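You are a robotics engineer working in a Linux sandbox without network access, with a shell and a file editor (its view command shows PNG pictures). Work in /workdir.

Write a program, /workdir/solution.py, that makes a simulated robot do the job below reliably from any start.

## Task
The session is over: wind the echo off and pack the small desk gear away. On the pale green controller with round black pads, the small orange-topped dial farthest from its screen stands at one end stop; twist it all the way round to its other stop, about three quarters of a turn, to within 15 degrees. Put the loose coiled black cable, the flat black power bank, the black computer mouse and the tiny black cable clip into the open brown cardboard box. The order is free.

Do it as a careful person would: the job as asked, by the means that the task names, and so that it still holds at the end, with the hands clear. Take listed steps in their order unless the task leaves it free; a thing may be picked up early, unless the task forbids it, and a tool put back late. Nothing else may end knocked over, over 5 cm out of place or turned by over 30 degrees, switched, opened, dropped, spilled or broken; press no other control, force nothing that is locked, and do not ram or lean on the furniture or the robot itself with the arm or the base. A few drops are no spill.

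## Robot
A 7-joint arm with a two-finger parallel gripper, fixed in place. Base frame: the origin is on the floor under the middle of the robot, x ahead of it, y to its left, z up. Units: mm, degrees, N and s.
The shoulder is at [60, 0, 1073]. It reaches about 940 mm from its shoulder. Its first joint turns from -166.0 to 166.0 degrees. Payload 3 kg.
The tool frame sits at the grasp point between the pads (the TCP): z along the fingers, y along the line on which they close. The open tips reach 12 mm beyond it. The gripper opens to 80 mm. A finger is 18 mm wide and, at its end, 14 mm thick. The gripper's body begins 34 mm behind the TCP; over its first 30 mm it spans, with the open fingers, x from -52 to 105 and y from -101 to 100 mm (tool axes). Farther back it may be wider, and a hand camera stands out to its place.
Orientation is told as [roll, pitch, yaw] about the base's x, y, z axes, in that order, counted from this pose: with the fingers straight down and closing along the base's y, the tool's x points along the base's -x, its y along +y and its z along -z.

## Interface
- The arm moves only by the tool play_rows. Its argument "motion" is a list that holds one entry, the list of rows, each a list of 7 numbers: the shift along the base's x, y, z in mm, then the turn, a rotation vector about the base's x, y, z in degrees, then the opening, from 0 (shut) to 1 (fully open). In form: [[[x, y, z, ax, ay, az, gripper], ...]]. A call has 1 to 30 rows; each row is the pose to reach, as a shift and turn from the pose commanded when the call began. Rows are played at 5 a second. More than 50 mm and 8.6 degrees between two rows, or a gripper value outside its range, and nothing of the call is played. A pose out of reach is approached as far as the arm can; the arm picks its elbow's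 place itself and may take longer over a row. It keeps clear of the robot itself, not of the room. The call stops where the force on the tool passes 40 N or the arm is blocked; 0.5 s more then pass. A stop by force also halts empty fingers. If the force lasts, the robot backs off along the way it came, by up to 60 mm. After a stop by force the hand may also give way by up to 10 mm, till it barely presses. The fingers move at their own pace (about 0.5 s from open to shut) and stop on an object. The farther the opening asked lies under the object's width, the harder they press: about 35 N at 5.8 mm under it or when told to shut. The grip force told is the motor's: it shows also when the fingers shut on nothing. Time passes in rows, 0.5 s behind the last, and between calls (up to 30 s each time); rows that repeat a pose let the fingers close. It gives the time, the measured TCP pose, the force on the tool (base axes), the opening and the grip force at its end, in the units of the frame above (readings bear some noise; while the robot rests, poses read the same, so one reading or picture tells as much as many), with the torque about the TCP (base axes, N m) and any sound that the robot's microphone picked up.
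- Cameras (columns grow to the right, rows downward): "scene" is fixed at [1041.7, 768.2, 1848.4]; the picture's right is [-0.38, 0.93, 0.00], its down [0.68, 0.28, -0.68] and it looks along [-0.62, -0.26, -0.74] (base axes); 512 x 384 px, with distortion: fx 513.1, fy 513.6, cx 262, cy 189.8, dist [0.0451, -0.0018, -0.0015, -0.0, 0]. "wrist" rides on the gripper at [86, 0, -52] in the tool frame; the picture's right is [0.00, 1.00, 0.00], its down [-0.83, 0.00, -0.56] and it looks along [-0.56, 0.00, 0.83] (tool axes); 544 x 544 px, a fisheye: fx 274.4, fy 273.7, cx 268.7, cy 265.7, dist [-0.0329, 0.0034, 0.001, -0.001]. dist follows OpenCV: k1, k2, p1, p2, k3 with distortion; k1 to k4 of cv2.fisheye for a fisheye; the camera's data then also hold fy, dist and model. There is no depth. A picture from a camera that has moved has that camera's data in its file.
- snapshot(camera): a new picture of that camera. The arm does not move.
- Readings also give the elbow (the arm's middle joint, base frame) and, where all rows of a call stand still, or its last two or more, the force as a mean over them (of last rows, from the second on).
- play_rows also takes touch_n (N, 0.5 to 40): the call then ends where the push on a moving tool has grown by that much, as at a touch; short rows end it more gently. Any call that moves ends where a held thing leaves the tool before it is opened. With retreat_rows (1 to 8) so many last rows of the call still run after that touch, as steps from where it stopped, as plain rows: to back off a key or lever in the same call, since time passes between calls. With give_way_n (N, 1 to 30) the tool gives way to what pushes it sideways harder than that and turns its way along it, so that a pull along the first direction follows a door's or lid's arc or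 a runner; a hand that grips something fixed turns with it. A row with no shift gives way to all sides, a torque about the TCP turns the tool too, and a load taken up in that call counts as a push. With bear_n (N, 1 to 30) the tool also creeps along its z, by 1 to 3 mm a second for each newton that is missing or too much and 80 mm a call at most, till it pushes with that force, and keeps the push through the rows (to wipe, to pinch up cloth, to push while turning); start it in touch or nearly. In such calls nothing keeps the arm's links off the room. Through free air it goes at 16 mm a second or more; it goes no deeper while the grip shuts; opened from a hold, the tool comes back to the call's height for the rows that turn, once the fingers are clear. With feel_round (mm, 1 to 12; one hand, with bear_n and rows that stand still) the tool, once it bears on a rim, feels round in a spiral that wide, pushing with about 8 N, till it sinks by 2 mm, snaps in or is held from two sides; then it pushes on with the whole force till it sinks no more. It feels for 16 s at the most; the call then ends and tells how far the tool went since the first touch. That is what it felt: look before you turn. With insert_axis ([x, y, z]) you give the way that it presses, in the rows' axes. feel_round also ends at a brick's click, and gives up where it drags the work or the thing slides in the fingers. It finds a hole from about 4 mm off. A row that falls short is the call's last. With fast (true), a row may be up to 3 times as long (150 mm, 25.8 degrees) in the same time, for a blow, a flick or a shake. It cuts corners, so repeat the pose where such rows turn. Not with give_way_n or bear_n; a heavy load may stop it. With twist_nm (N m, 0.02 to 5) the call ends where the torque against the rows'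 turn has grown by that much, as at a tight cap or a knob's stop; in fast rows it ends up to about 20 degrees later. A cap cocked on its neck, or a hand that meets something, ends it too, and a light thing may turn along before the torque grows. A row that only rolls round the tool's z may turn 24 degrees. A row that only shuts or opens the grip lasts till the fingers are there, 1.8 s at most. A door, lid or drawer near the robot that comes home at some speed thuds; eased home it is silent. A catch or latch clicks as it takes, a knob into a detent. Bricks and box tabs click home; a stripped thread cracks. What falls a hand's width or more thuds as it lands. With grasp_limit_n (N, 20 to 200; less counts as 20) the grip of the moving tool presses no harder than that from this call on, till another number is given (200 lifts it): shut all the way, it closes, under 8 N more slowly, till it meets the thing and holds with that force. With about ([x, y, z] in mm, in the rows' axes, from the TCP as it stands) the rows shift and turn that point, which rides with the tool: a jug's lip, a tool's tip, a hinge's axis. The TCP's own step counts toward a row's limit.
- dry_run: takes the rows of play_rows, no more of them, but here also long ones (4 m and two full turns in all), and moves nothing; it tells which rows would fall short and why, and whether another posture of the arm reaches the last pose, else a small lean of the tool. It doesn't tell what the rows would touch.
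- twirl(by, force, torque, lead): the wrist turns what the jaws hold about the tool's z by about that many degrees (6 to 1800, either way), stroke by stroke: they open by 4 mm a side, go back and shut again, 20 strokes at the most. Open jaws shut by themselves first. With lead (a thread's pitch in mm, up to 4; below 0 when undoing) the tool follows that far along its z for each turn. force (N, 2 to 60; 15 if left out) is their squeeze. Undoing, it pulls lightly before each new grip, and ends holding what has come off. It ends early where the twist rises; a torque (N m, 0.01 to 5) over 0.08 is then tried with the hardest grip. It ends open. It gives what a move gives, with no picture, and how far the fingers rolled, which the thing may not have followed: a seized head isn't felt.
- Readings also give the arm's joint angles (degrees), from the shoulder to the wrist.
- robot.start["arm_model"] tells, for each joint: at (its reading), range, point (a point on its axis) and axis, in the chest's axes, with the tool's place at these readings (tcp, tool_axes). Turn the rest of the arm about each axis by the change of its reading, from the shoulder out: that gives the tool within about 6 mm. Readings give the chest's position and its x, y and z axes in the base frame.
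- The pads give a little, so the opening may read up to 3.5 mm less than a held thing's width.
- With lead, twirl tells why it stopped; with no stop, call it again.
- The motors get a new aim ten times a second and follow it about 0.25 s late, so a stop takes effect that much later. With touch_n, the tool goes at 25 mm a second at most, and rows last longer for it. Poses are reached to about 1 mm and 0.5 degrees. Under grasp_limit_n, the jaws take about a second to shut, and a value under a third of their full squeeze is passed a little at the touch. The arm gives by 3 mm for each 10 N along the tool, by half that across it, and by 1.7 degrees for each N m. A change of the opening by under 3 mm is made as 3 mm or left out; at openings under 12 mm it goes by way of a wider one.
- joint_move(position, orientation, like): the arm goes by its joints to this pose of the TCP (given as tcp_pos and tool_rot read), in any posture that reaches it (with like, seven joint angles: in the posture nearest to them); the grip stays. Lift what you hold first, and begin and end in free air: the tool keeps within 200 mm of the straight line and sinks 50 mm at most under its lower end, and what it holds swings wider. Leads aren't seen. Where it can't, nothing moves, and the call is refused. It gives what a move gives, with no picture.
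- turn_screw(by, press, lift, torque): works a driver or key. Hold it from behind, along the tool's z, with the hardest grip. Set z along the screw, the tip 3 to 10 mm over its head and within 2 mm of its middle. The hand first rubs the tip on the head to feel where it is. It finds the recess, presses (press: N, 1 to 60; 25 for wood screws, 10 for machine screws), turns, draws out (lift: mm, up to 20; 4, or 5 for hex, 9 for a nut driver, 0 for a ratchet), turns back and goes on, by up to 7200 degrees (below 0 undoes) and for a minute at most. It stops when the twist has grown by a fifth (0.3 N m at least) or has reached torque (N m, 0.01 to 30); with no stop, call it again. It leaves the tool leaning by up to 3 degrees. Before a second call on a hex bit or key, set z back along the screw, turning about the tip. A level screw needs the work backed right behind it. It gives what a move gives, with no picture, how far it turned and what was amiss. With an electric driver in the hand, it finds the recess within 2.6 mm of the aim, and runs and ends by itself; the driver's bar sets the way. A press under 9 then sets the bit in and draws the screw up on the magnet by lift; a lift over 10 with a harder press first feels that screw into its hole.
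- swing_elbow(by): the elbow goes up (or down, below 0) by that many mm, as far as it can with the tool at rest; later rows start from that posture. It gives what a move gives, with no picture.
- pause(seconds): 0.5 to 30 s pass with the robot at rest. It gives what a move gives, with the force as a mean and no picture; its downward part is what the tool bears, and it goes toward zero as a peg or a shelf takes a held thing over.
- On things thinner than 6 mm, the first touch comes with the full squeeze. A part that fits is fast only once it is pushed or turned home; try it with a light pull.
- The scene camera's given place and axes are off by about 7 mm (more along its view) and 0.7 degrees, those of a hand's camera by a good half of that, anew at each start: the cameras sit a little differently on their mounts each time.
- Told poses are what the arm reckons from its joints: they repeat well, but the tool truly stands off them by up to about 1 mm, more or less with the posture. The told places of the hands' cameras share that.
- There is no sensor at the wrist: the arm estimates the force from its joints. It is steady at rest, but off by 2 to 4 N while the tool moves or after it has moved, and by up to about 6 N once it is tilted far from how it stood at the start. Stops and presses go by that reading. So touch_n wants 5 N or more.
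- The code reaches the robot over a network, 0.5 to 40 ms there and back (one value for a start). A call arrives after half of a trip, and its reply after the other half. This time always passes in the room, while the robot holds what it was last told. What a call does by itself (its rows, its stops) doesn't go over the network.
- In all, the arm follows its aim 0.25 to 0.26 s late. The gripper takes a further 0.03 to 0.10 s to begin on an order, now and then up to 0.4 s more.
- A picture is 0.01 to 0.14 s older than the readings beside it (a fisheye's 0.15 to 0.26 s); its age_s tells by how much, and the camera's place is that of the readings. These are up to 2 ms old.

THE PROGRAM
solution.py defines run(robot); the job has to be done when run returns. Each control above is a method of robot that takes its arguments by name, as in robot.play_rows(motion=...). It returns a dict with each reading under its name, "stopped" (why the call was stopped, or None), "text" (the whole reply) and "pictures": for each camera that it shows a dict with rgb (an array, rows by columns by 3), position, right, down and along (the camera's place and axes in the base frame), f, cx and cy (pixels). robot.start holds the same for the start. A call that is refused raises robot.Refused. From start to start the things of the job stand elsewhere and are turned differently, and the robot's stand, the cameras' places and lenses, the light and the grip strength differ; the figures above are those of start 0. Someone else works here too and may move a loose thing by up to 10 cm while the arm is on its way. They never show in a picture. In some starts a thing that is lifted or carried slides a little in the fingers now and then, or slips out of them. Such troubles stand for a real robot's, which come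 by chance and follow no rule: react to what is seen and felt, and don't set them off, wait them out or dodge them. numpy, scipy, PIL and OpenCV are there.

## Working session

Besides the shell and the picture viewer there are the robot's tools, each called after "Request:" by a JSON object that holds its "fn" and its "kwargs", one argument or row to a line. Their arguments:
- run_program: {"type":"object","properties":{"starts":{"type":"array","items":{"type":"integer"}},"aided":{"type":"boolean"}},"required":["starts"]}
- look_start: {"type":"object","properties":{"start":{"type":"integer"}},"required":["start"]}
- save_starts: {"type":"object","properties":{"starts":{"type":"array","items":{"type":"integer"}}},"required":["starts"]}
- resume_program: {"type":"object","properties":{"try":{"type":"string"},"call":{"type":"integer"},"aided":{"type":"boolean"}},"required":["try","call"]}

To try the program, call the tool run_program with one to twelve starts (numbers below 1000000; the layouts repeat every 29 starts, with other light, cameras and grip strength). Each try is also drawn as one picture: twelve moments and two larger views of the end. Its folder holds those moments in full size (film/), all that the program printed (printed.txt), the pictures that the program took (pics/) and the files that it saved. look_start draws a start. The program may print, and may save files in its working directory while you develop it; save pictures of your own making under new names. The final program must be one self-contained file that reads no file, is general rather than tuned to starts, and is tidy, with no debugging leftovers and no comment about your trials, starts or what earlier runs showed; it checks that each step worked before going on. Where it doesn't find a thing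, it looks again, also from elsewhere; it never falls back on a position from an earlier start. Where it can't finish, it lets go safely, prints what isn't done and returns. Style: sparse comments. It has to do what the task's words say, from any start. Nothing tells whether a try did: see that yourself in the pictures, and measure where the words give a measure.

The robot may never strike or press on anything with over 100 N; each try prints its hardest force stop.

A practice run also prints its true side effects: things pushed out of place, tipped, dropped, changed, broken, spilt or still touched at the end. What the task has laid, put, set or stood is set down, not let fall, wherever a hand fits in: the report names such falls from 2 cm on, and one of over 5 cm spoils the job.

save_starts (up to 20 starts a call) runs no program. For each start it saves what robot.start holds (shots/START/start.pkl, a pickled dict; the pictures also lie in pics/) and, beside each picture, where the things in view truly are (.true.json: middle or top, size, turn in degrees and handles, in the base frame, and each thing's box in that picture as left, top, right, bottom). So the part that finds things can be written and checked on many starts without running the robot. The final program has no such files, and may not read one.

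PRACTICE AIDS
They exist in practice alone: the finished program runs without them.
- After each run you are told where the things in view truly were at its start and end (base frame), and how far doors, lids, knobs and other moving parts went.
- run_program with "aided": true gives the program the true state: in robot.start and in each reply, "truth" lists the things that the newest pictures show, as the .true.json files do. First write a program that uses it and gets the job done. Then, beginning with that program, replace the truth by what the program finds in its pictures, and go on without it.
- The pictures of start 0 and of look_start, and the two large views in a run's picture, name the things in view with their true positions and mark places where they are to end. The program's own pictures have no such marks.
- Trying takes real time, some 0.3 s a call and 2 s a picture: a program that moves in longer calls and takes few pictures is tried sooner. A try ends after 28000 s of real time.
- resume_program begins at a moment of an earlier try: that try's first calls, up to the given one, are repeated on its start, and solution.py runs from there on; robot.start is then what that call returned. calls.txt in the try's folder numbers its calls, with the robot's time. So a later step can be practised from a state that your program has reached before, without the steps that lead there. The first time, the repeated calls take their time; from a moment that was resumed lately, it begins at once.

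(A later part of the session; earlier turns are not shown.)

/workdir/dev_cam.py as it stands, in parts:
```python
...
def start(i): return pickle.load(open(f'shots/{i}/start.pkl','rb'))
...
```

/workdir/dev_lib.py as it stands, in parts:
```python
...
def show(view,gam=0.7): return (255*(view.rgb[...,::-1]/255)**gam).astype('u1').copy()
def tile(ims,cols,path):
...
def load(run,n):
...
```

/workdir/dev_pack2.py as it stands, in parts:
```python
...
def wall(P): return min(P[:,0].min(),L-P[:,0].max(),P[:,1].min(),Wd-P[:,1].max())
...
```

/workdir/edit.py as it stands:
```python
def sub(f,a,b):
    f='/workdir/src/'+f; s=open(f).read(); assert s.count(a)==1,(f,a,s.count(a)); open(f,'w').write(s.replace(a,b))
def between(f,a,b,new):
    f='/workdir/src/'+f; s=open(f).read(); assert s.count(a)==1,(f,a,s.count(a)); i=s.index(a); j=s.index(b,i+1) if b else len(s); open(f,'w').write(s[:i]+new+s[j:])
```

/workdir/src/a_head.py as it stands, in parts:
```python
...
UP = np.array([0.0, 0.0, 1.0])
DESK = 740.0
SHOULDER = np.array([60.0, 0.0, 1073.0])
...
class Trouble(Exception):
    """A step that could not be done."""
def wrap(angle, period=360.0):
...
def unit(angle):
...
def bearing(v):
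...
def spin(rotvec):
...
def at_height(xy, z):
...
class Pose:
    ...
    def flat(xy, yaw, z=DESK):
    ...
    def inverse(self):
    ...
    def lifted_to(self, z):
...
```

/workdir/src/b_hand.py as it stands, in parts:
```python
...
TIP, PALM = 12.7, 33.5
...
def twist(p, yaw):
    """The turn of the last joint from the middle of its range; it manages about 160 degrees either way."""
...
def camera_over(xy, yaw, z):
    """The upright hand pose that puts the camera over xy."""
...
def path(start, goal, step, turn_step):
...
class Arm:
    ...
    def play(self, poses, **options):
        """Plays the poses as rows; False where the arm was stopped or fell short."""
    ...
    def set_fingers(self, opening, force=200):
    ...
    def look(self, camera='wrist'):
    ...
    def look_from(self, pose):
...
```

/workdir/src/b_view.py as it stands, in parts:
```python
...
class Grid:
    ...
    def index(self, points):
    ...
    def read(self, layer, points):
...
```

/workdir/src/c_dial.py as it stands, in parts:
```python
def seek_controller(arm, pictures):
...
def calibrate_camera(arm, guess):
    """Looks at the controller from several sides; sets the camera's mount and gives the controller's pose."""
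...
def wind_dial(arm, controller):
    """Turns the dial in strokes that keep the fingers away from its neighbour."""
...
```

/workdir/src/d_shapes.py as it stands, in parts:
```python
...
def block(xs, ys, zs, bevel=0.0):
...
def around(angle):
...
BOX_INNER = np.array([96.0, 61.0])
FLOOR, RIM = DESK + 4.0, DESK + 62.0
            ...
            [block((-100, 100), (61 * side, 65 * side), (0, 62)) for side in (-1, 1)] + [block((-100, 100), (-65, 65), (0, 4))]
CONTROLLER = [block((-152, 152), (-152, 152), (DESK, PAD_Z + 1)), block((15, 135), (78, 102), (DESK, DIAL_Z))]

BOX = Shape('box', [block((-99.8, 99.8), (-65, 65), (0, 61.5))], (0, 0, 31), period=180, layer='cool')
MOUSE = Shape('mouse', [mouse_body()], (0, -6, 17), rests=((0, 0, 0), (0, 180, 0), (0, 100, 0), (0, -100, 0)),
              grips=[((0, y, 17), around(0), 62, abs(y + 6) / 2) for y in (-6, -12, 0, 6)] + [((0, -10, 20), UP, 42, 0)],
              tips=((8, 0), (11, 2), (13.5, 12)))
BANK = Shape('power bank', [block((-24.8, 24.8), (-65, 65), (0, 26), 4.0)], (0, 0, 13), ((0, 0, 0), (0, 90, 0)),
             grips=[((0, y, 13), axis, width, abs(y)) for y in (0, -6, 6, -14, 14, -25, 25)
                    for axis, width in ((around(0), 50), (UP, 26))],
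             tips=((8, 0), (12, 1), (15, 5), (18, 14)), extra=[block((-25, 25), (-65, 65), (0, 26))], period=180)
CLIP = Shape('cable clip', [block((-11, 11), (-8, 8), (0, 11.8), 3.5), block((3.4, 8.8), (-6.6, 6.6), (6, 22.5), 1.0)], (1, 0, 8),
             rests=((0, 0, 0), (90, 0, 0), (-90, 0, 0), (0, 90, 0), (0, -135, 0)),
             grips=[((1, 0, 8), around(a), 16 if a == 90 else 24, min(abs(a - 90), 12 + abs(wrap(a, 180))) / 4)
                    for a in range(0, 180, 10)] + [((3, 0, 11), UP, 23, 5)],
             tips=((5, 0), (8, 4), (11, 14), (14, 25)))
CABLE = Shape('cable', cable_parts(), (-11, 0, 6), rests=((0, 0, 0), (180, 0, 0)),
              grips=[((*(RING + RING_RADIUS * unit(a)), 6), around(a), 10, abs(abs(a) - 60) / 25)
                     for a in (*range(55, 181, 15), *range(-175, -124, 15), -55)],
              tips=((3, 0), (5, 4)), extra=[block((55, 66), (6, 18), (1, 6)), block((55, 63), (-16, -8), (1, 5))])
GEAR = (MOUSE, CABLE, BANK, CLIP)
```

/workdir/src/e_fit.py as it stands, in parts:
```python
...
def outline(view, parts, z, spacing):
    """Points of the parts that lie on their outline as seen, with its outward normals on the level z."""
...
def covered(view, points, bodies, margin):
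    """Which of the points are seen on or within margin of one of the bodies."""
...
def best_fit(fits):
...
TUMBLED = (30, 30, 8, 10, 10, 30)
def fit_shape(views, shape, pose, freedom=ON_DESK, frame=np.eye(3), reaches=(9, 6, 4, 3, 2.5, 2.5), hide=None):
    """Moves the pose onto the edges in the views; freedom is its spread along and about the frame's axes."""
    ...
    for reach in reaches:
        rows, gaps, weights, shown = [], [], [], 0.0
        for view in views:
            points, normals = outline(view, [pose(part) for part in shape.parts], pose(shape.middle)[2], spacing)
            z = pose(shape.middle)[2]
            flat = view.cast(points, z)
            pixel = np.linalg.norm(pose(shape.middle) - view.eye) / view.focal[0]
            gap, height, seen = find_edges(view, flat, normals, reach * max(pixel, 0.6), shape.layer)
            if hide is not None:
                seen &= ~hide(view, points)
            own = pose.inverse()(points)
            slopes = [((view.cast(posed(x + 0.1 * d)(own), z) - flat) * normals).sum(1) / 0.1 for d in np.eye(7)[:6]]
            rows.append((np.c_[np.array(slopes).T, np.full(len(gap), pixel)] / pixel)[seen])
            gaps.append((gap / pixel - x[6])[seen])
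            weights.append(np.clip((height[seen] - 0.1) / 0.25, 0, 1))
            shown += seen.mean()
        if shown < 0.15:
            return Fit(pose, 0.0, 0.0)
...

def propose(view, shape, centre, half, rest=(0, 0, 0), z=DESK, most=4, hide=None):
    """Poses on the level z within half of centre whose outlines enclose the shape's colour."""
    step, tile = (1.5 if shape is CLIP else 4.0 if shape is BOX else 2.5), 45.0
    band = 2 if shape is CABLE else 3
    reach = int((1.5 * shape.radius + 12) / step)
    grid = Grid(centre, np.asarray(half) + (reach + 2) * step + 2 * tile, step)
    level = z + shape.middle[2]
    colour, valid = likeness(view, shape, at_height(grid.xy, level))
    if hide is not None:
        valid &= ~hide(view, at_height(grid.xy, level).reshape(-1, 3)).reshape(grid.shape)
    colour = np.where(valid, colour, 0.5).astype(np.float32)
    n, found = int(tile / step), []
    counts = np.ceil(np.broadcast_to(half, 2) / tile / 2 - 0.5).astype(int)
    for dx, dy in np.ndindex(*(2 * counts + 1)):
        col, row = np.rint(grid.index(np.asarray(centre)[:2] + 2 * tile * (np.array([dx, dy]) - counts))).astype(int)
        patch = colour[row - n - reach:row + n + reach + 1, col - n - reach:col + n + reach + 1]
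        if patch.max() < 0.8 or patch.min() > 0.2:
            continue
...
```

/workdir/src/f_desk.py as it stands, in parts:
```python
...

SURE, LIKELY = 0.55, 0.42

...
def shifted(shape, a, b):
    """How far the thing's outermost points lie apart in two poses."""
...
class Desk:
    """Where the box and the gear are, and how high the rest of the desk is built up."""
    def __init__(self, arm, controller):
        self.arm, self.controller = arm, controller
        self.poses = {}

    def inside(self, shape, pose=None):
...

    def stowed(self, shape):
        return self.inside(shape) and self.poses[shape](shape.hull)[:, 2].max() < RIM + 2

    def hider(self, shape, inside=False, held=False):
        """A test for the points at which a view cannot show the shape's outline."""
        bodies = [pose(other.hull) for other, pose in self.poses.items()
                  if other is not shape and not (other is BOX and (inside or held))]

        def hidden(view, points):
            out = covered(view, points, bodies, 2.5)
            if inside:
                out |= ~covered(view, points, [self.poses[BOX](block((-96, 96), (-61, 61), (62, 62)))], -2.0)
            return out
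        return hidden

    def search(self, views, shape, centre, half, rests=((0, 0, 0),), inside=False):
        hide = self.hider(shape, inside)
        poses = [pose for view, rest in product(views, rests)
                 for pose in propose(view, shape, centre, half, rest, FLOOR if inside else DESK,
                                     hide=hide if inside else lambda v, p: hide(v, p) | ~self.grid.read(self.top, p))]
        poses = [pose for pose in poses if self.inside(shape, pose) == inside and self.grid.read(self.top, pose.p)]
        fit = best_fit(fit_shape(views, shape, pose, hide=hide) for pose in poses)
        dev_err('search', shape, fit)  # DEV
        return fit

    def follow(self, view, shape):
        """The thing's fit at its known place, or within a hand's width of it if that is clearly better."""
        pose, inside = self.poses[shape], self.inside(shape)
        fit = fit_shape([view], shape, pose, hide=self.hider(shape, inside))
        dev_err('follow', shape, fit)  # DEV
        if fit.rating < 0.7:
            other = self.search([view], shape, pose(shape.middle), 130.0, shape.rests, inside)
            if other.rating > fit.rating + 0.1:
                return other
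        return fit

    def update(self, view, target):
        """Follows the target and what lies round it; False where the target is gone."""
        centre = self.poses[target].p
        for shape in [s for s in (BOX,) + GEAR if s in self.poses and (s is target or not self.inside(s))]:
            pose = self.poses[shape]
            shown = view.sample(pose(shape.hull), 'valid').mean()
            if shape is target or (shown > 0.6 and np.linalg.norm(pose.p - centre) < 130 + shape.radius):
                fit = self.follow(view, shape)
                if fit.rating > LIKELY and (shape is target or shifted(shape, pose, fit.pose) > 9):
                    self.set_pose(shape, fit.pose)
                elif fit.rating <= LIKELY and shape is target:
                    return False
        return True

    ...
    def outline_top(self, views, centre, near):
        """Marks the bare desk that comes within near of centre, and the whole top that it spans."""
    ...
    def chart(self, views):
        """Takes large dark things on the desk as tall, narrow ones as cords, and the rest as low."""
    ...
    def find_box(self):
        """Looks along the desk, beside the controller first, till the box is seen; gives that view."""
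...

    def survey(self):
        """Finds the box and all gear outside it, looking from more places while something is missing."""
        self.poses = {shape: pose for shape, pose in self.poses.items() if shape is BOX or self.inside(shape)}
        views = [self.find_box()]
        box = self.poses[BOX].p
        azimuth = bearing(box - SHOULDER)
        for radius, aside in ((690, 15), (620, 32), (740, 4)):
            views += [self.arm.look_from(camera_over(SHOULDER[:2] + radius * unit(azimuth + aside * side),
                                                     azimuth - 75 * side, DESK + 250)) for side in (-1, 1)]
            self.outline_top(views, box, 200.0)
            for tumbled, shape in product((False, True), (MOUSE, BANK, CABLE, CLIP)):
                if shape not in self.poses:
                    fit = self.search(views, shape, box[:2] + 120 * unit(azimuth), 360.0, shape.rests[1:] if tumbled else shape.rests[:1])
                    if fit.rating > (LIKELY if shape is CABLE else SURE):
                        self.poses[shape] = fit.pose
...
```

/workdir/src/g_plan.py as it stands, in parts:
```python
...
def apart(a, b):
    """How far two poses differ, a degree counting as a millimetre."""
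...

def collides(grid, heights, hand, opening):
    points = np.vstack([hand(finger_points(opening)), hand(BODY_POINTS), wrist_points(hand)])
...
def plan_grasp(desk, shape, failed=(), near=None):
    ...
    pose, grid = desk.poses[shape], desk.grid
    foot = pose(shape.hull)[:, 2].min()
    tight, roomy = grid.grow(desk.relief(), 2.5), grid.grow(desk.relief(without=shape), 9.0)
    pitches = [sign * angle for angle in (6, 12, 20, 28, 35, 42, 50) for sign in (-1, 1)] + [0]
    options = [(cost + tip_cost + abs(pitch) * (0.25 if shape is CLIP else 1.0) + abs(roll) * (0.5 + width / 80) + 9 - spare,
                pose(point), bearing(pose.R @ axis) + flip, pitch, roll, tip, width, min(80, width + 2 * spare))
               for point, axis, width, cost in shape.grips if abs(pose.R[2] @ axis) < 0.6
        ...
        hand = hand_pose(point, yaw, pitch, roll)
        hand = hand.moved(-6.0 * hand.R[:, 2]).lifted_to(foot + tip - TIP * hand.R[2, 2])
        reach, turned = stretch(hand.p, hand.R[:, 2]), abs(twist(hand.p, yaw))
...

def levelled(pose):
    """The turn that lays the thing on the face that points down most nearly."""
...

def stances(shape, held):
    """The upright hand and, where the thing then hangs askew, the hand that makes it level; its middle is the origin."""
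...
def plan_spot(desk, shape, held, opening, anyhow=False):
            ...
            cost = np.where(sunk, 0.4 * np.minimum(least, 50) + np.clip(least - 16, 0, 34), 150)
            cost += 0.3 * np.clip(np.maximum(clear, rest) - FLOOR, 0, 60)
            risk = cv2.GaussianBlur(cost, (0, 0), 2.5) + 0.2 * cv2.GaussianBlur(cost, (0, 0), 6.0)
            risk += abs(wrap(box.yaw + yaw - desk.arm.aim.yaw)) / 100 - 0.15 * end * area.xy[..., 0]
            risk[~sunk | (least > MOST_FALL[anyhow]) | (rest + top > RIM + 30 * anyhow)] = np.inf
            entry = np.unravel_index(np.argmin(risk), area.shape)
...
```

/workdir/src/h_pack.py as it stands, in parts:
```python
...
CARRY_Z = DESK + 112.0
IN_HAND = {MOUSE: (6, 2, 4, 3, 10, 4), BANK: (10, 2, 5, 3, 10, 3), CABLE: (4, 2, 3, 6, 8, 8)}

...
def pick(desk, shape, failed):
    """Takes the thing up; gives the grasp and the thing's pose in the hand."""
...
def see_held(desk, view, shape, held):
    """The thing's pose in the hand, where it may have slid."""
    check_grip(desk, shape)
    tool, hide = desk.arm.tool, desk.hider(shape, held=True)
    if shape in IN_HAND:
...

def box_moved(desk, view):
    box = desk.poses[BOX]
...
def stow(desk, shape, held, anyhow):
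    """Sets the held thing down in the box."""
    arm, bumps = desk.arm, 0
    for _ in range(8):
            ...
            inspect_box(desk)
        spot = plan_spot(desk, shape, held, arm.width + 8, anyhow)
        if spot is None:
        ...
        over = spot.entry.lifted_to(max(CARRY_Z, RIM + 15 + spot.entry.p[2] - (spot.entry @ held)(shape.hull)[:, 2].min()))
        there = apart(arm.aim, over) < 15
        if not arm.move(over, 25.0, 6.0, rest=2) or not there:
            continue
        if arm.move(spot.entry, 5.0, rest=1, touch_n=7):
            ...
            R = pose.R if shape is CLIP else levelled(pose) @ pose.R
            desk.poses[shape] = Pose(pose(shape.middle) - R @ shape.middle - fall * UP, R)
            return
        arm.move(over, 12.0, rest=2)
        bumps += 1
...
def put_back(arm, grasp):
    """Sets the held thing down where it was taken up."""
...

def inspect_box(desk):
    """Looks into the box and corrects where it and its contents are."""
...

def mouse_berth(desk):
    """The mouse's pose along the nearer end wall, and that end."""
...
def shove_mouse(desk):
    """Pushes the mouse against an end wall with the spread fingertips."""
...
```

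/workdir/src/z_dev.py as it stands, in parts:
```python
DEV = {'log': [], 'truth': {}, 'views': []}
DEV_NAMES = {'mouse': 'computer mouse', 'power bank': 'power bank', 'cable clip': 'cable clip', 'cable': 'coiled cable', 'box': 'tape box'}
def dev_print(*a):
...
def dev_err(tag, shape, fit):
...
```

View /workdir/v/z.png

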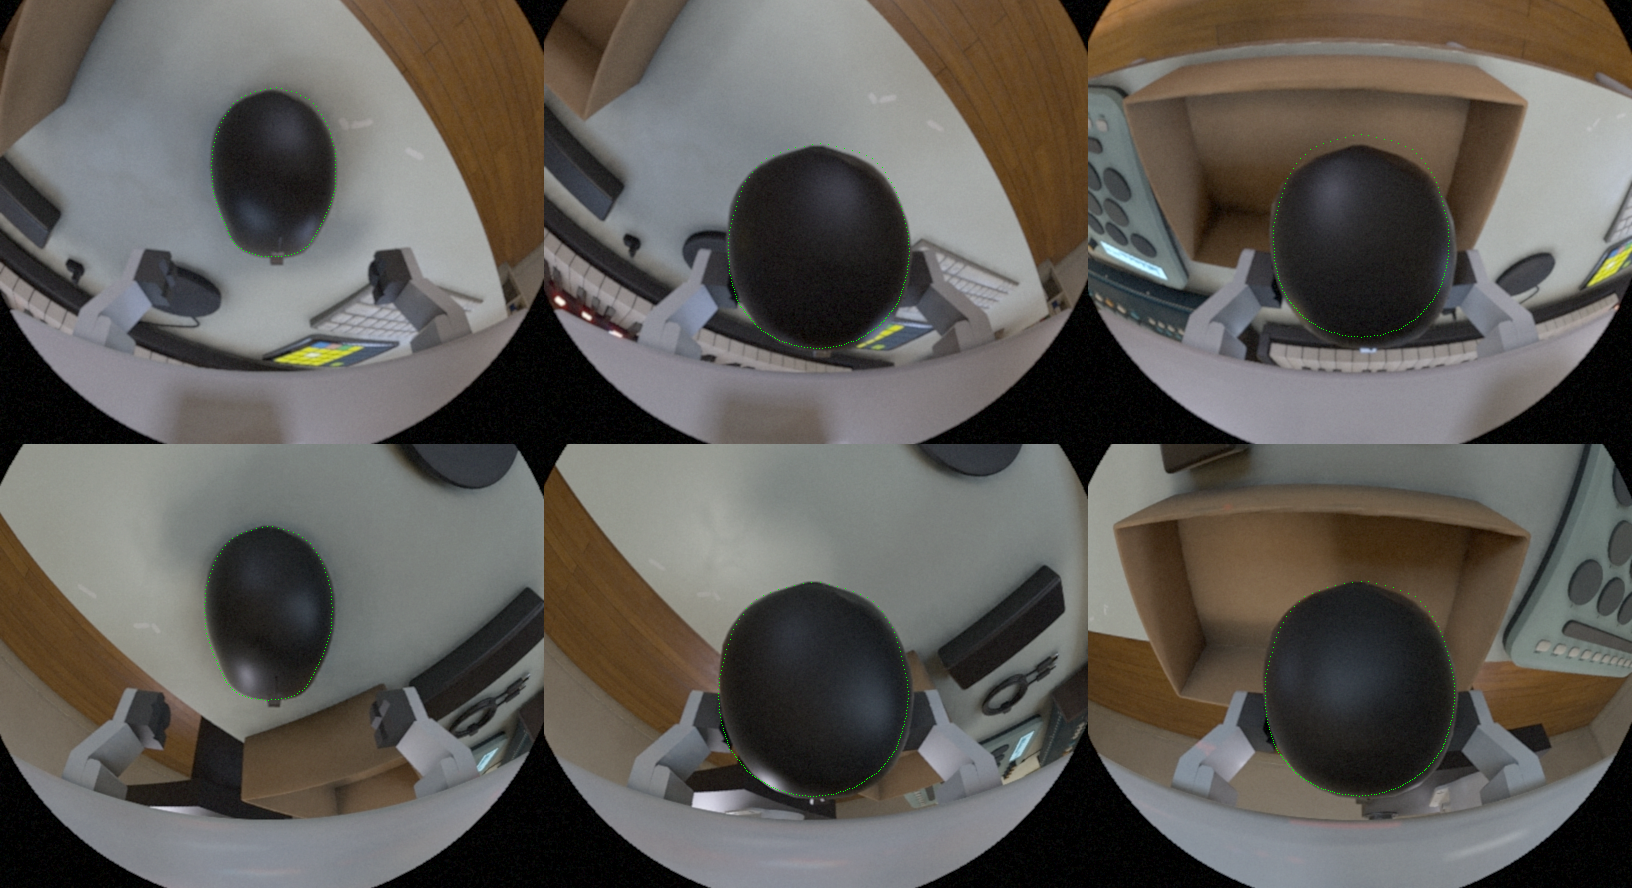

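```bash
cd /workdir && cat > e.py <<'E'
from edit import *
between('f_desk.py','    def stowed(','    def update(','''    def stowed(self, shape):
        return self.inside(shape) and self.poses[shape](shape.hull)[:, 2].max() < RIM + OVER_RIM

    def hider(self, shape):
        """A test for the points at which a view cannot show the shape's outline."""
        bodies = [pose(other.hull) for other, pose in self.poses.items() if other not in (shape, BOX)]
        box = None if shape is BOX else self.poses.get(BOX)

        def hidden(view, points):
            out = covered(view, points, bodies, 2.5)
            if box is not None:
                within = (abs(box.inverse()(points)[:, :2]) < BOX_INNER + 2).all(1)
                walled = np.where(within, ~covered(view, points, [box(BOX_MOUTH)], -2.0), covered(view, points, [box(BOX.hull)], 2.5))
                out |= walled & (points[:, 2] < RIM)
            return out
        return hidden

    def search(self, views, shape, centre, half, rests=((0, 0, 0),)):
        """The best fit of the thing lying on the desk within half of centre."""
        hide = self.hider(shape)
        poses = [pose for view, rest in product(views, rests)
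                 for pose in propose(view, shape, centre, half, rest, DESK, 4, lambda v, p: hide(v, p) | ~self.grid.read(self.top, p))]
        poses = [pose for pose in poses if not self.inside(shape, pose) and self.grid.read(self.top, pose.p)]
        fit = best_fit(fit_shape(views, shape, pose, hide=hide) for pose in poses)
        dev_err('search', shape, fit)  # DEV
        return fit

    def search_fallen(self, views, shape, centre, half):
        """The best fit of the thing at any height and slant, as it may lie after a fall."""
        hide = self.hider(shape)
        poses = [pose for view, rest, z in product(views, shape.rests, (FLOOR, FLOOR + 30))
                 for pose in propose(view, shape, centre, half, rest, z, 2, hide)]
        fits = sorted((fit_shape(views, shape, pose, TUMBLED, reaches=(14, 9, 5, 3), hide=hide) for pose in poses), key=lambda fit: -fit.rating)
        slants = [spin(20 * around(angle)) for angle in range(0, 360, 90)] + [np.eye(3)]
        poses = [Pose(fit.pose(shape.middle) - R @ fit.pose.R @ shape.middle, R @ fit.pose.R) for fit in fits[:4] for R in slants]
        fits = [fit_shape(views, shape, pose, TUMBLED, reaches=(14, 9, 6, 4, 3, 2.5, 2.5), hide=hide) for pose in poses]
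        fit = best_fit(fit for fit in fits if DESK - 6 < fit.pose(shape.hull)[:, 2].min() < RIM + 6)
        dev_err('fallen', shape, fit)  # DEV
        return fit

    def follow(self, view, shape):
        """The thing's fit at its known place, or on the desk within a hand's width of it if that is clearly better."""
        pose = self.poses[shape]
        fit = fit_shape([view], shape, pose, hide=self.hider(shape))
        dev_err('follow', shape, fit)  # DEV
        if fit.rating < 0.7 and not self.inside(shape):
            other = self.search([view], shape, pose(shape.middle), 130.0, shape.rests)
            if other.rating > fit.rating + 0.1:
                return other
        return fit

''')
sub('f_desk.py','SURE, LIKELY = 0.55, 0.42','SURE, LIKELY = 0.55, 0.42')
sub('d_shapes.py','CONTROLLER = [','BOX_MOUTH = block((-96, 96), (-61, 61), (62, 62))\nOVER_RIM = 10.0\nCONTROLLER = [')
sub('e_fit.py','def propose(view, shape, centre, half, rest=(0, 0, 0), z=DESK, most=4, hide=None):','def propose(view, shape, centre, half, rest, z, most, hide):')
sub('e_fit.py','''    if hide is not None:
        valid &= ~hide(view, at_height(grid.xy, level)''','''    valid &= ~hide(view, at_height(grid.xy, level)''')
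between('f_desk.py','    def survey(self):',None,'''    def survey(self, rounds=3):
        """Finds the box and all gear outside it, looking from more places while something is missing."""
        self.poses = {shape: pose for shape, pose in self.poses.items() if shape is BOX or self.inside(shape)}
        views = [self.find_box()]
        box = self.poses[BOX].p
        azimuth = bearing(box - SHOULDER)
        centre = box[:2] + 120 * unit(azimuth)
        for radius, aside in ((690, 15), (620, 32), (740, 4))[:rounds]:
            views += [self.arm.look_from(camera_over(SHOULDER[:2] + radius * unit(azimuth + aside * side),
                                                     azimuth - 75 * side, DESK + 250)) for side in (-1, 1)]
            self.outline_top(views, box, 200.0)
            for shape in (MOUSE, BANK, CABLE, CLIP):
                if shape not in self.poses:
                    fit = self.search(views, shape, centre, 360.0)
                    if fit.rating < 0.75:
                        fit = best_fit([fit, self.search(views, shape, centre, 360.0, shape.rests[1:])])
                    if fit.rating > (LIKELY if shape is CABLE else SURE):
                        self.poses[shape] = fit.pose
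            if all(shape in self.poses for shape in GEAR):
                break
        self.chart(views)


''')
sub('g_plan.py','''    foot = pose(shape.hull)[:, 2].min()
''','''    up = pose.R[2] if shape is CLIP else (levelled(pose) @ pose.R)[2]
''')
sub('g_plan.py','''                pose(point), bearing''','''                at_height(pose(point), pose(point)[2] - ((point - shape.hull) @ up).max()), bearing''')
sub('g_plan.py','lifted_to(foot + tip - TIP','lifted_to(point[2] + tip - TIP')
sub('g_plan.py','''            cost += 0.3 * np.clip(np.maximum(clear, rest) - FLOOR, 0, 60)
''','''            over = borne.max(0) + top - RIM
            cost += 0.3 * np.clip(np.maximum(clear, rest) - FLOOR, 0, 60) + 2 * np.clip(over, 0, 20)
''')
sub('g_plan.py','(rest + top > RIM + 30 * anyhow)','(over > OVER_RIM + 20 * anyhow)')
s=open('src/g_plan.py').read(); i=s.index('def levelled'); j=s.index('def stances'); lev=s[i:j]; s=s[:i]+s[j:]; s=s.replace('def collides',lev+'def collides'); open('src/g_plan.py','w').write(s)

sub('h_pack.py','MOUSE: (6, 2, 4, 3, 10, 4), BANK: (10, 2, 5, 3, 10, 3)','MOUSE: (6, 0.3, 4, 0.3, 10, 0.1), BANK: (10, 0.5, 5, 1, 10, 0.3)')
sub('h_pack.py','desk.hider(shape, held=True)','desk.hider(shape)')
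between('h_pack.py','def box_moved','def stow','''def box_in_place(desk, view):
    box = desk.poses[BOX]
    fit = fit_shape([view], BOX, box, hide=desk.hider(BOX))
    dev_err('place', BOX, fit)  # DEV
    return fit.rating > 0.3 and shifted(BOX, fit.pose, box) < 8


''')
between('h_pack.py','    arm, bumps = desk.arm, 0','        spot = plan_spot','''    arm, over, doubts, bumps = desk.arm, None, 0, 0
    for _ in range(9):
        view = arm.look()
        held = see_held(desk, view, shape, held)
        if over is not None and doubts < 2 and not box_in_place(desk, view):
            doubts += 1
            if shifted(BOX, desk.poses[BOX], inspect_box(desk)) < 4:
                doubts = 2
''')
sub('h_pack.py','''        there = apart(arm.aim, over) < 15
''','''        there = apart(arm.aim, over) < 15
        dev_drop(arm, shape, over)  # DEV
''')
between('h_pack.py','def inspect_box','def mouse_berth','''def box_lookouts(desk):
    """Hand poses that look into the box from its four sides, the handiest first."""
    box, now = desk.poses[BOX], desk.arm.aim.yaw
    yaws = sorted(box.yaw + np.arange(4) * 90, key=lambda yaw: abs(wrap(yaw - now)) + 2 * max(abs(twist(box.p, yaw)) - 110, 0))
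    return [camera_over(box.p[:2] - 40 * unit(yaw), yaw, DESK + 170) for yaw in yaws]


def inspect_box(desk):
    """Looks into the box and corrects where it and its contents are; gives the box's pose."""
    view = desk.arm.look_from(box_lookouts(desk)[0])
    if not desk.update(view, BOX):
        view = desk.find_box()
    for shape in filter(desk.inside, GEAR):
        fit = desk.follow(view, shape)
        if fit.rating > LIKELY:
            desk.poses[shape] = fit.pose
            desk.unseen.discard(shape)
    return desk.poses[BOX]


def recover(desk, shape):
    """Looks for a thing that has gone: on the desk, then in and round the box."""
    desk.arm.opening = 80.0
    desk.survey(rounds=1)
    if shape not in desk.poses:
        views = [desk.arm.look_from(pose) for pose in sorted(box_lookouts(desk), key=lambda pose: twist(pose.p, pose.yaw))]
        fit = desk.search_fallen(views, shape, desk.poses[BOX].p, 130.0)
        if fit.rating < SURE:
            desk.survey()
        if shape not in desk.poses and fit.rating > 0.3:
            desk.poses[shape] = fit.pose
    if shape not in desk.poses:
        raise Trouble(f'the {shape.name} was not found')


''')
sub('f_desk.py','self.poses = {}','self.poses, self.unseen = {}, set()')
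sub('h_pack.py','''fall * UP, R)
''','''fall * UP, R)
            desk.unseen.add(shape)
''')
E
python e.py
cat > src/y_run.py <<'E'
def clear_room(desk):
    """Brings the mouse that lies in the box to its end wall."""
    for _ in range(2):
        goal = mouse_berth(desk)[0]
        if shifted(MOUSE, desk.poses[MOUSE], goal) < 6 or apart(desk.poses[MOUSE], goal) > 110:
            return
        shove_mouse(desk)
        desk.arm.opening = 80.0
        inspect_box(desk)


def pack_one(desk, shape, failed, anyhow):
    arm = desk.arm
    if shape not in desk.poses:
        recover(desk, shape)
    if not desk.stowed(shape):
        grasp, held = pick(desk, shape, failed)
        try:
            stow(desk, shape, held, anyhow)
        except Trouble:
            if arm.width > 3:
                put_back(arm, grasp)
                desk.poses[shape] = grasp.hand @ held
            raise
        arm.opening = 80.0
        inspect_box(desk)
    if shape is MOUSE and desk.stowed(MOUSE) and not desk.inside(BANK):
        clear_room(desk)


def pack(desk, problems):
    """Packs the gear in the order in which it fits, with several tries for each thing."""
    desk.survey()
    failed, tries = {shape: [] for shape in GEAR}, dict.fromkeys(GEAR, 0)
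    while True:
        left = [shape for shape in GEAR if not desk.stowed(shape) and tries[shape] < 5]
        if not left:
            return
        shape = left[0]
        tries[shape] += 1
        try:
            pack_one(desk, shape, failed[shape], tries[shape] > 2)
        except Trouble as trouble:
            dev_print('TROUBLE', trouble)  # DEV
            problems[shape] = trouble


def run(robot):
    arm, problems = Arm(robot), {}
    controller = calibrate_camera(arm, seek_controller(arm, robot.start['pictures']))
    if not DEV_DROP: wind_dial(arm, controller)  # DEV
    desk = Desk(arm, controller)
    pack(desk, problems)
    for shape in GEAR:
        if not desk.stowed(shape):
            print('Not done:', problems.get(shape, shape.name))
    dev_end(arm)  # DEV


E
cat >> src/z_dev.py <<'E'


DEV_DROP = 'mouse,cable,power bank,cable clip'


def dev_drop(arm, shape, over):
    if shape.name not in DEV_DROP.split(',') or shape.name in DEV.setdefault('dropped', []):
        return
    DEV['dropped'].append(shape.name)
    rng = np.random.default_rng(int(abs(arm.tool.p[0]) * 1000))
    rows = path(arm.aim, over, 12.0, 3.0)
    dist = np.array([np.linalg.norm(r.p - over.p) for r in rows])
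    k = max(1, int(np.argmin(abs(dist - rng.uniform(0, 85)))))
    arm.play(rows[:k + 1])
    arm.set_fingers(arm.width + 14)
    arm.set_fingers(0)
    dev_print('DROP', shape.name, round(dist[k]))


def dev_end(arm):
    arm.look('scene')
    T = DEV['truth']
    arm.look()
    T = {**T, **DEV['truth']}
    if 'tape box' in T:
        box = Pose.flat(T['tape box']['centre'], T['tape box']['yaw'], 0.0).inverse()
        dev_print('END', *[f"| {k} {np.round(box(T[v]['centre'])).tolist()} tt{T[v]['tilt']} top {T[v]['foot_top_z'][1]}" for k, v in DEV_NAMES.items() if v in T and k != 'box'])
E
python build.py
```

```text
1428 lines
```

Request:
{"fn": "run_program", "kwargs": {
  "starts": [2,5,7],
  "aided": true
}}

```text
start 2: the program ran to its end; ended at 520 s after 155 calls; force stops 0; side effects: power brick was dropped, not set down; mouse was dropped, not set down; cable clip was dropped, not set down; coiled cable was let fall 4 cm into its place; power bank was let fall 6 cm into its place; computer mouse was let fall 8 cm into its place; picture: runs/010_start2/film.png
truly, at the start (base frame, mm): pad controller echo dial middle [586.0, 220.0, 768.0], turned to 270.0 degrees (shut 0.0, open 270.0); coiled cable middle [283.0, 512.0, 747.0], turned 147.0 degrees; tape box middle [166.0, 449.0, 771.0], turned -45.0 degrees; power bank middle [255.0, 636.0, 753.0], turned -45.0 degrees; computer mouse middle [72.0, 617.0, 761.0], turned -160.0 degrees; cable clip middle [342.0, 561.0, 751.0], turned -97.0 degrees; computer mouse scroll wheel middle [84.0, 592.0, 767.0], turned to -0.0 degrees (shut 0.0, open 360.0); computer keyboard right key middle [-84.0, 743.0, 747.0], slid to -0.0 (shut 0.0, open 2.0)
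truly, at the end (base frame, mm): pad controller echo dial middle [586.0, 220.0, 768.0], turned to 270.0 degrees (shut 0.0, open 270.0); coiled cable middle [219.0, 441.0, 784.0], turned 15.0 degrees; tape box middle [166.0, 449.0, 771.0], turned -44.0 degrees; power bank middle [162.0, 400.0, 776.0], turned 46.0 degrees; computer mouse middle [144.0, 488.0, 765.0], turned 171.0 degrees; cable clip middle [209.0, 452.0, 755.0], turned -54.0 degrees; charging pad middle [115.0, 751.0, 745.0], turned -45.0 degrees; midi keyboard middle d key middle [246.0, 851.0, 794.0], turned to -0.0 degrees (shut 0.0, open 3.0); midi keyboard middle g key middle [299.0, 804.0, 794.0], turned to -0.0 degrees (shut 0.0, open 3.0); midi keyboard middle e key middle [272.0, 842.0, 794.0], turned to -0.0 degrees (shut 0.0, open 3.0); midi keyboard middle f key middle [286.0, 827.0, 794.0], turned to -0.0 degrees (shut 0.0, open 3.0); midi keyboard middle a key middle [316.0, 788.0, 794.0], turned to -0.0 degrees (shut 0.0, open 3.0); midi keyboard middle c key middle [237.0, 877.0, 794.0], turned to -0.0 degrees (shut 0.0, open 3.0); midi keyboard tenor b key middle [222.0, 891.0, 794.0], turned to -0.0 degrees (shut 0.0, open 3.0); midi keyboard tenor a key middle [200.0, 904.0, 794.0], turned to -0.0 degrees (shut 0.0, open 3.0); midi keyboard middle b key middle [338.0, 775.0, 794.0], turned to -0.0 degrees (shut 0.0, open 3.0)
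truly, parts that move: pad controller echo dial turns from 0 (shut) to 270 (open) degrees: 270 at the start, 270 to 270 on the way, 270 at the end; computer mouse scroll wheel turns from 0 (shut) to 360 (open) degrees: -0 at the start, -42.7 to -0 on the way, -42.7 at the end; computer keyboard right key slides from 0 (shut) to 2 (open) mm: -0 at the start, -0 to -0 on the way, -0 at the end; pad controller pad eight slides from 0 (shut) to 2 (open) mm: -0 at the start, -0 to -0 on the way, -0 at the end; pad controller pad thirteen slides from 0 (shut) to 2 (open) mm: -0 at the start, -0 to -0 on the way, -0 at the end; pad controller pad seven slides from 0 (shut) to 2 (open) mm: -0 at the start, -0 to -0 on the way, -0 at the end; pad controller pad fourteen slides from 0 (shut) to 2 (open) mm: -0 at the start, -0 to -0 on the way, -0 at the end; pad controller pad three slides from 0 (shut) to 2 (open) mm: -0 at the start, -0 to -0 on the way, -0 at the end
Not done: there is no room to grasp the cable
Not done: there is no room to grasp the power bank
Not done: there is no room to grasp the cable clip

start 5: the program ran to its end; ended at 602 s after 201 calls; force stops 0; side effects: power brick was dropped, not set down; mouse was dropped, not set down; coiled cable was let fall 4 cm into its place; power bank was let fall 9 cm into its place; computer mouse was let fall 8 cm into its place; picture: runs/010_start5/film.png
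truly, at the start (base frame, mm): pad controller echo dial middle [621.0, 326.0, 768.0], turned to 270.0 degrees (shut 0.0, open 270.0); coiled cable middle [353.0, 629.0, 747.0], turned 45.0 degrees; tape box middle [201.0, 555.0, 771.0], turned -45.0 degrees; power bank middle [256.0, 808.0, 753.0], turned -45.0 degrees; computer mouse middle [99.0, 710.0, 761.0], turned -51.0 degrees; cable clip middle [16.0, 776.0, 751.0], turned -110.0 degrees; pad controller rec key middle [310.0, 399.0, 762.0], slid to -0.0 (shut 0.0, open 2.0); pad controller stop key middle [325.0, 377.0, 762.0], slid to -0.0 (shut 0.0, open 2.0); pad controller pad one middle [366.0, 432.0, 762.0], slid to -0.0 (shut 0.0, open 2.0); pad controller play key middle [340.0, 356.0, 762.0], slid to -0.0 (shut 0.0, open 2.0); pad controller undo key middle [355.0, 335.0, 762.0], slid to -0.0 (shut 0.0, open 2.0); pad controller pad two middle [395.0, 391.0, 762.0], slid to -0.0 (shut 0.0, open 2.0); pad controller pad six middle [418.0, 438.0, 762.0], slid to -0.0 (shut 0.0, open 2.0); pad controller save key middle [370.0, 313.0, 762.0], slid to -0.0 (shut 0.0, open 2.0); pad controller roll pad middle [389.0, 326.0, 762.0], slid to -0.0 (shut 0.0, open 2.0); pad controller pad three middle [423.0, 350.0, 762.0], slid to -0.0 (shut 0.0, open 2.0)
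truly, at the end (base frame, mm): pad controller echo dial middle [621.0, 326.0, 768.0], turned to 270.0 degrees (shut 0.0, open 270.0); coiled cable middle [243.0, 589.0, 798.0], turned 1.0 degrees; tape box middle [204.0, 558.0, 771.0], turned -46.0 degrees; power bank middle [179.0, 577.0, 757.0], turned 42.0 degrees; computer mouse middle [249.0, 510.0, 765.0], turned -47.0 degrees; cable clip middle [163.0, 610.0, 781.0], turned -134.0 degrees; computer mouse scroll wheel middle [268.0, 531.0, 771.0], turned to 1.5 degrees (shut 0.0, open 360.0); charging pad middle [150.0, 857.0, 745.0], turned -45.0 degrees; pad controller pad eleven middle [441.0, 485.0, 762.0], slid to -0.0 (shut 0.0, open 2.0); pad controller pad six middle [418.0, 438.0, 762.0], slid to -0.0 (shut 0.0, open 2.0); pad controller pad two middle [395.0, 391.0, 762.0], slid to -0.0 (shut 0.0, open 2.0); midi keyboard high d key middle [397.0, 841.0, 794.0], turned to -0.0 degrees (shut 0.0, open 3.0); pad controller pad twelve middle [470.0, 444.0, 762.0], slid to -0.0 (shut 0.0, open 2.0); midi keyboard high g key middle [451.0, 794.0, 794.0], turned to -0.0 degrees (shut 0.0, open 3.0); midi keyboard high e key middle [424.0, 832.0, 794.0], turned to -0.0 degrees (shut 0.0, open 3.0); pad controller pad seven middle [447.0, 397.0, 762.0], slid to -0.0 (shut 0.0, open 2.0)
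truly, parts that move: pad controller echo dial turns from 0 (shut) to 270 (open) degrees: 270 at the start, 270 to 270 on the way, 270 at the end; pad controller rec key slides from 0 (shut) to 2 (open) mm: -0 at the start, -0 to -0 on the way, -0 at the end; pad controller stop key slides from 0 (shut) to 2 (open) mm: -0 at the start, -0 to -0 on the way, -0 at the end; pad controller pad one slides from 0 (shut) to 2 (open) mm: -0 at the start, -0 to -0 on the way, -0 at the end; pad controller play key slides from 0 (shut) to 2 (open) mm: -0 at the start, -0 to -0 on the way, -0 at the end; pad controller undo key slides from 0 (shut) to 2 (open) mm: -0 at the start, -0 to -0 on the way, -0 at the end; pad controller pad two slides from 0 (shut) to 2 (open) mm: -0 at the start, -0 to -0 on the way, -0 at the end; pad controller pad six slides from 0 (shut) to 2 (open) mm: -0 at the start, -0 to -0 on the way, -0 at the end
Not done: there is no room to grasp the cable

start 7: the program ran to its end; ended at 544 s after 196 calls; force stops 0; side effects: mouse was dropped, not set down; cable clip was dropped, not set down; power bank was let fall 4 cm into its place; computer mouse was let fall 8 cm into its place; cable clip was let fall 8 cm into its place; picture: runs/010_start7/film.png
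truly, at the start (base frame, mm): pad controller echo dial middle [656.0, 290.0, 768.0], turned to 270.0 degrees (shut 0.0, open 270.0); coiled cable middle [375.0, 564.0, 747.0], turned 129.0 degrees; tape box middle [240.0, 508.0, 771.0], turned -36.0 degrees; power bank middle [235.0, 687.0, 753.0], turned 47.0 degrees; computer mouse middle [70.0, 633.0, 761.0], turned 45.0 degrees; cable clip middle [260.0, 745.0, 751.0], turned -12.0 degrees; pad controller pad one middle [402.0, 396.0, 762.0], slid to -0.0 (shut 0.0, open 2.0); pad controller rec key middle [345.0, 363.0, 762.0], slid to -0.0 (shut 0.0, open 2.0); pad controller stop key middle [360.0, 342.0, 762.0], slid to -0.0 (shut 0.0, open 2.0); pad controller pad two middle [430.0, 355.0, 762.0], slid to -0.0 (shut 0.0, open 2.0); pad controller play key middle [375.0, 321.0, 762.0], slid to -0.0 (shut 0.0, open 2.0); pad controller pad six middle [454.0, 402.0, 762.0], slid to -0.0 (shut 0.0, open 2.0); pad controller undo key middle [390.0, 299.0, 762.0], slid to -0.0 (shut 0.0, open 2.0); pad controller pad seven middle [482.0, 361.0, 762.0], slid to -0.0 (shut 0.0, open 2.0); pad controller roll pad middle [424.0, 290.0, 762.0], slid to -0.0 (shut 0.0, open 2.0); pad controller pad three middle [459.0, 314.0, 762.0], slid to -0.0 (shut 0.0, open 2.0)
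truly, at the end (base frame, mm): coiled cable middle [281.0, 483.0, 751.0], turned -148.0 degrees; tape box middle [240.0, 509.0, 771.0], turned -36.0 degrees; power bank middle [238.0, 545.0, 778.0], turned -137.0 degrees; computer mouse middle [205.0, 514.0, 765.0], turned -128.0 degrees; charging pad middle [185.0, 822.0, 745.0], turned -45.0 degrees; midi keyboard middle a key middle [387.0, 859.0, 794.0], turned to -0.0 degrees (shut 0.0, open 3.0); midi keyboard middle g key middle [370.0, 875.0, 794.0], turned to -0.0 degrees (shut 0.0, open 3.0); midi keyboard high d key middle [433.0, 805.0, 794.0], turned to -0.0 degrees (shut 0.0, open 3.0); midi keyboard middle b key middle [409.0, 846.0, 794.0], turned to -0.0 degrees (shut 0.0, open 3.0); midi keyboard middle f key middle [357.0, 898.0, 794.0], turned to -0.0 degrees (shut 0.0, open 3.0); midi keyboard middle d key middle [317.0, 922.0, 794.0], turned to -0.0 degrees (shut 0.0, open 3.0); midi keyboard high c key middle [424.0, 832.0, 794.0], turned to -0.0 degrees (shut 0.0, open 3.0); midi keyboard middle e key middle [343.0, 912.0, 794.0], turned to -0.0 degrees (shut 0.0, open 3.0); midi keyboard high e key middle [459.0, 796.0, 794.0], turned to -0.0 degrees (shut 0.0, open 3.0); midi keyboard middle c key middle [307.0, 948.0, 794.0], turned to -0.0 degrees (shut 0.0, open 3.0); midi keyboard high f key middle [473.0, 781.0, 794.0], turned to -0.0 degrees (shut 0.0, open 3.0)
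truly, parts that move: pad controller echo dial turns from 0 (shut) to 270 (open) degrees: 270 at the start, 270 to 270 on the way, 270 at the end; pad controller pad one slides from 0 (shut) to 2 (open) mm: -0 at the start, -0 to -0 on the way, -0 at the end; pad controller rec key slides from 0 (shut) to 2 (open) mm: -0 at the start, -0 to -0 on the way, -0 at the end; pad controller stop key slides from 0 (shut) to 2 (open) mm: -0 at the start, -0 to -0 on the way, -0 at the end; pad controller pad two slides from 0 (shut) to 2 (open) mm: -0 at the start, -0 to -0 on the way, -0 at the end; pad controller play key slides from 0 (shut) to 2 (open) mm: -0 at the start, -0 to -0 on the way, -0 at the end; pad controller pad six slides from 0 (shut) to 2 (open) mm: -0 at the start, -0 to -0 on the way, -0 at the end; pad controller undo key slides from 0 (shut) to 2 (open) mm: -0 at the start, -0 to -0 on the way, -0 at the end
Not done: there is no room to grasp the power bank
Not done: there is no room to grasp the cable clip
```

```bash
cd /workdir && for s in 2 5 7; do echo == $s; python lg.py runs/010_start$s 'grasp' | grep  "DROP\|fallen\|TROUBLE\|END\|down,\|STOP" | uniq | cut -c1-175; done; cat > o.py <<'E'
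from dev_lib import *
import re
ims=[]
for s in (2,5,7):
    run=f'runs/010_start{s}'; n=0; ns=[]
    for l in open(run+'/dev.txt'):
        if l.startswith('  look'): n=int(l.split()[1])
        if l.startswith('fallen'): ns.append(n-1)
    print(s,ns,n)
    ns=(ns+[n]*4)[:4]
    ims+=[show(load(run,k),0.55)[60:360,100:440] for k in ns]
tile(ims,4,'v/z.png')
E
python o.py
```

```text
== 2
12 DROP mouse 50
13 TROUBLE the mouse slipped out of the fingers
20 fallen mouse yaw -186.1 tilt 10.6 s0.80 v4.00 ERR [2.2,1.6,-0.9] 0.9 tt 0 [744.0,787.0]
  mv 165.9 [190.8,487.2,813.6] [0.2,-0.1,173.8] w 39.8 0.1 F [1.8,-2.4,1.4] {'touch_n': 7} STOP stopped in row 10: the force on the tool changed by as much as was asked; 
  mv 175.3 [190.8,487.4,813.6] [0.0,0.1,173.7] w 39.9 0.1 F [0.7,-1.6,0.7] {'touch_n': 7} STOP stopped in row 10: the force on the tool changed by as much as was asked; t
25 DROP cable 34
26 TROUBLE the cable slipped out of the fingers
33 fallen cable yaw -149.6 tilt 138.4 s0.46 v4.00 ERR [1.4,0.9,-1.5] -166.6 tt 42 [737.0,833.0]
40 TROUBLE there is no room to grasp the cable
43 DROP bank 7
44 TROUBLE the bank slipped out of the fingers
47 TROUBLE there is no room to grasp the bank
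50 DROP clip 46
51 TROUBLE the clip slipped out of the fingers
54 TROUBLE there is no room to grasp the clip
56 END | mouse [-43.0,13.0,765.0] tt0 top 787.0 | bank [31.0,-38.0,776.0] tt18 top 809.0 | clip [29.0,32.0,755.0] tt0 top 767.0 | cable [44.0,31.0,784.0] tt41 top 831.0
== 5
  mv 80.1 [94.8,707.3,823.0] [5.0,0.1,-142.6] w 0.0 26.9 F [-0.2,0.4,0.1]  STOP stopped in row 6: the held thing left the tool; the commanded pose is now the measured one
12 TROUBLE the mouse slipped out of the fingers
18 DROP mouse 12
19 TROUBLE the mouse slipped out of the fingers
26 fallen mouse yaw -50.2 tilt 6.7 s0.78 v4.00 ERR [-0.5,1.1,-0.6] 0.8 tt 0 [744.0,787.0]
30 DROP cable 64
31 TROUBLE the cable slipped out of the fingers
38 fallen cable yaw -145.0 tilt 120.3 s0.44 v3.85 ERR [2.9,2.8,-1.8] -143.0 tt 61 [733.0,855.0]
45 TROUBLE there is no room to grasp the cable
48 DROP bank 20
49 TROUBLE the bank slipped out of the fingers
56 fallen bank yaw 42.2 tilt 2.7 s0.67 v3.13 ERR [0.0,-0.7,4.4] 0.2 tt 0 [744.0,770.0]
59 DROP clip 83
60 TROUBLE the clip slipped out of the fingers
69    down,fall 0.8
72 END | mouse [66.0,-1.0,765.0] tt0 top 787.0 | bank [-31.0,-5.0,757.0] tt0 top 770.0 | clip [-66.0,7.0,781.0] tt0 top 793.0 | cable [5.0,50.0,798.0] tt78 top 862.0
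== 7
12 DROP mouse 64
13 TROUBLE the mouse slipped out of the fingers
20 fallen mouse yaw 27.0 tilt 118.0 s0.64 v4.00 ERR [1.4,0.7,-0.3] 167.0 tt 119 [721.0,809.0]
24 DROP cable 60
25 TROUBLE the cable slipped out of the fingers
32    down,fall 18.2
36 TROUBLE there is no room for the bank in the box
39 TROUBLE there is no room for the bank in the box
42 DROP bank 57
43 TROUBLE the bank slipped out of the fingers
50 fallen bank yaw 48.7 tilt 71.4 s0.51 v2.76 ERR [-1.9,15.4,5.4] 5.7 tt 140 [744.0,812.0]
57 TROUBLE there is no room to grasp the bank
60 DROP clip 24
61 TROUBLE the clip slipped out of the fingers
64 TROUBLE there is no room to grasp the clip
66 END | mouse [-31.0,-17.0,765.0] tt119 top 809.0 | bank [-23.0,28.0,778.0] tt140 top 812.0 | cable [48.0,3.0,751.0] tt180 top 758.0
2 [19, 32] 56
5 [25, 37, 55] 72
7 [19, 49] 66
```

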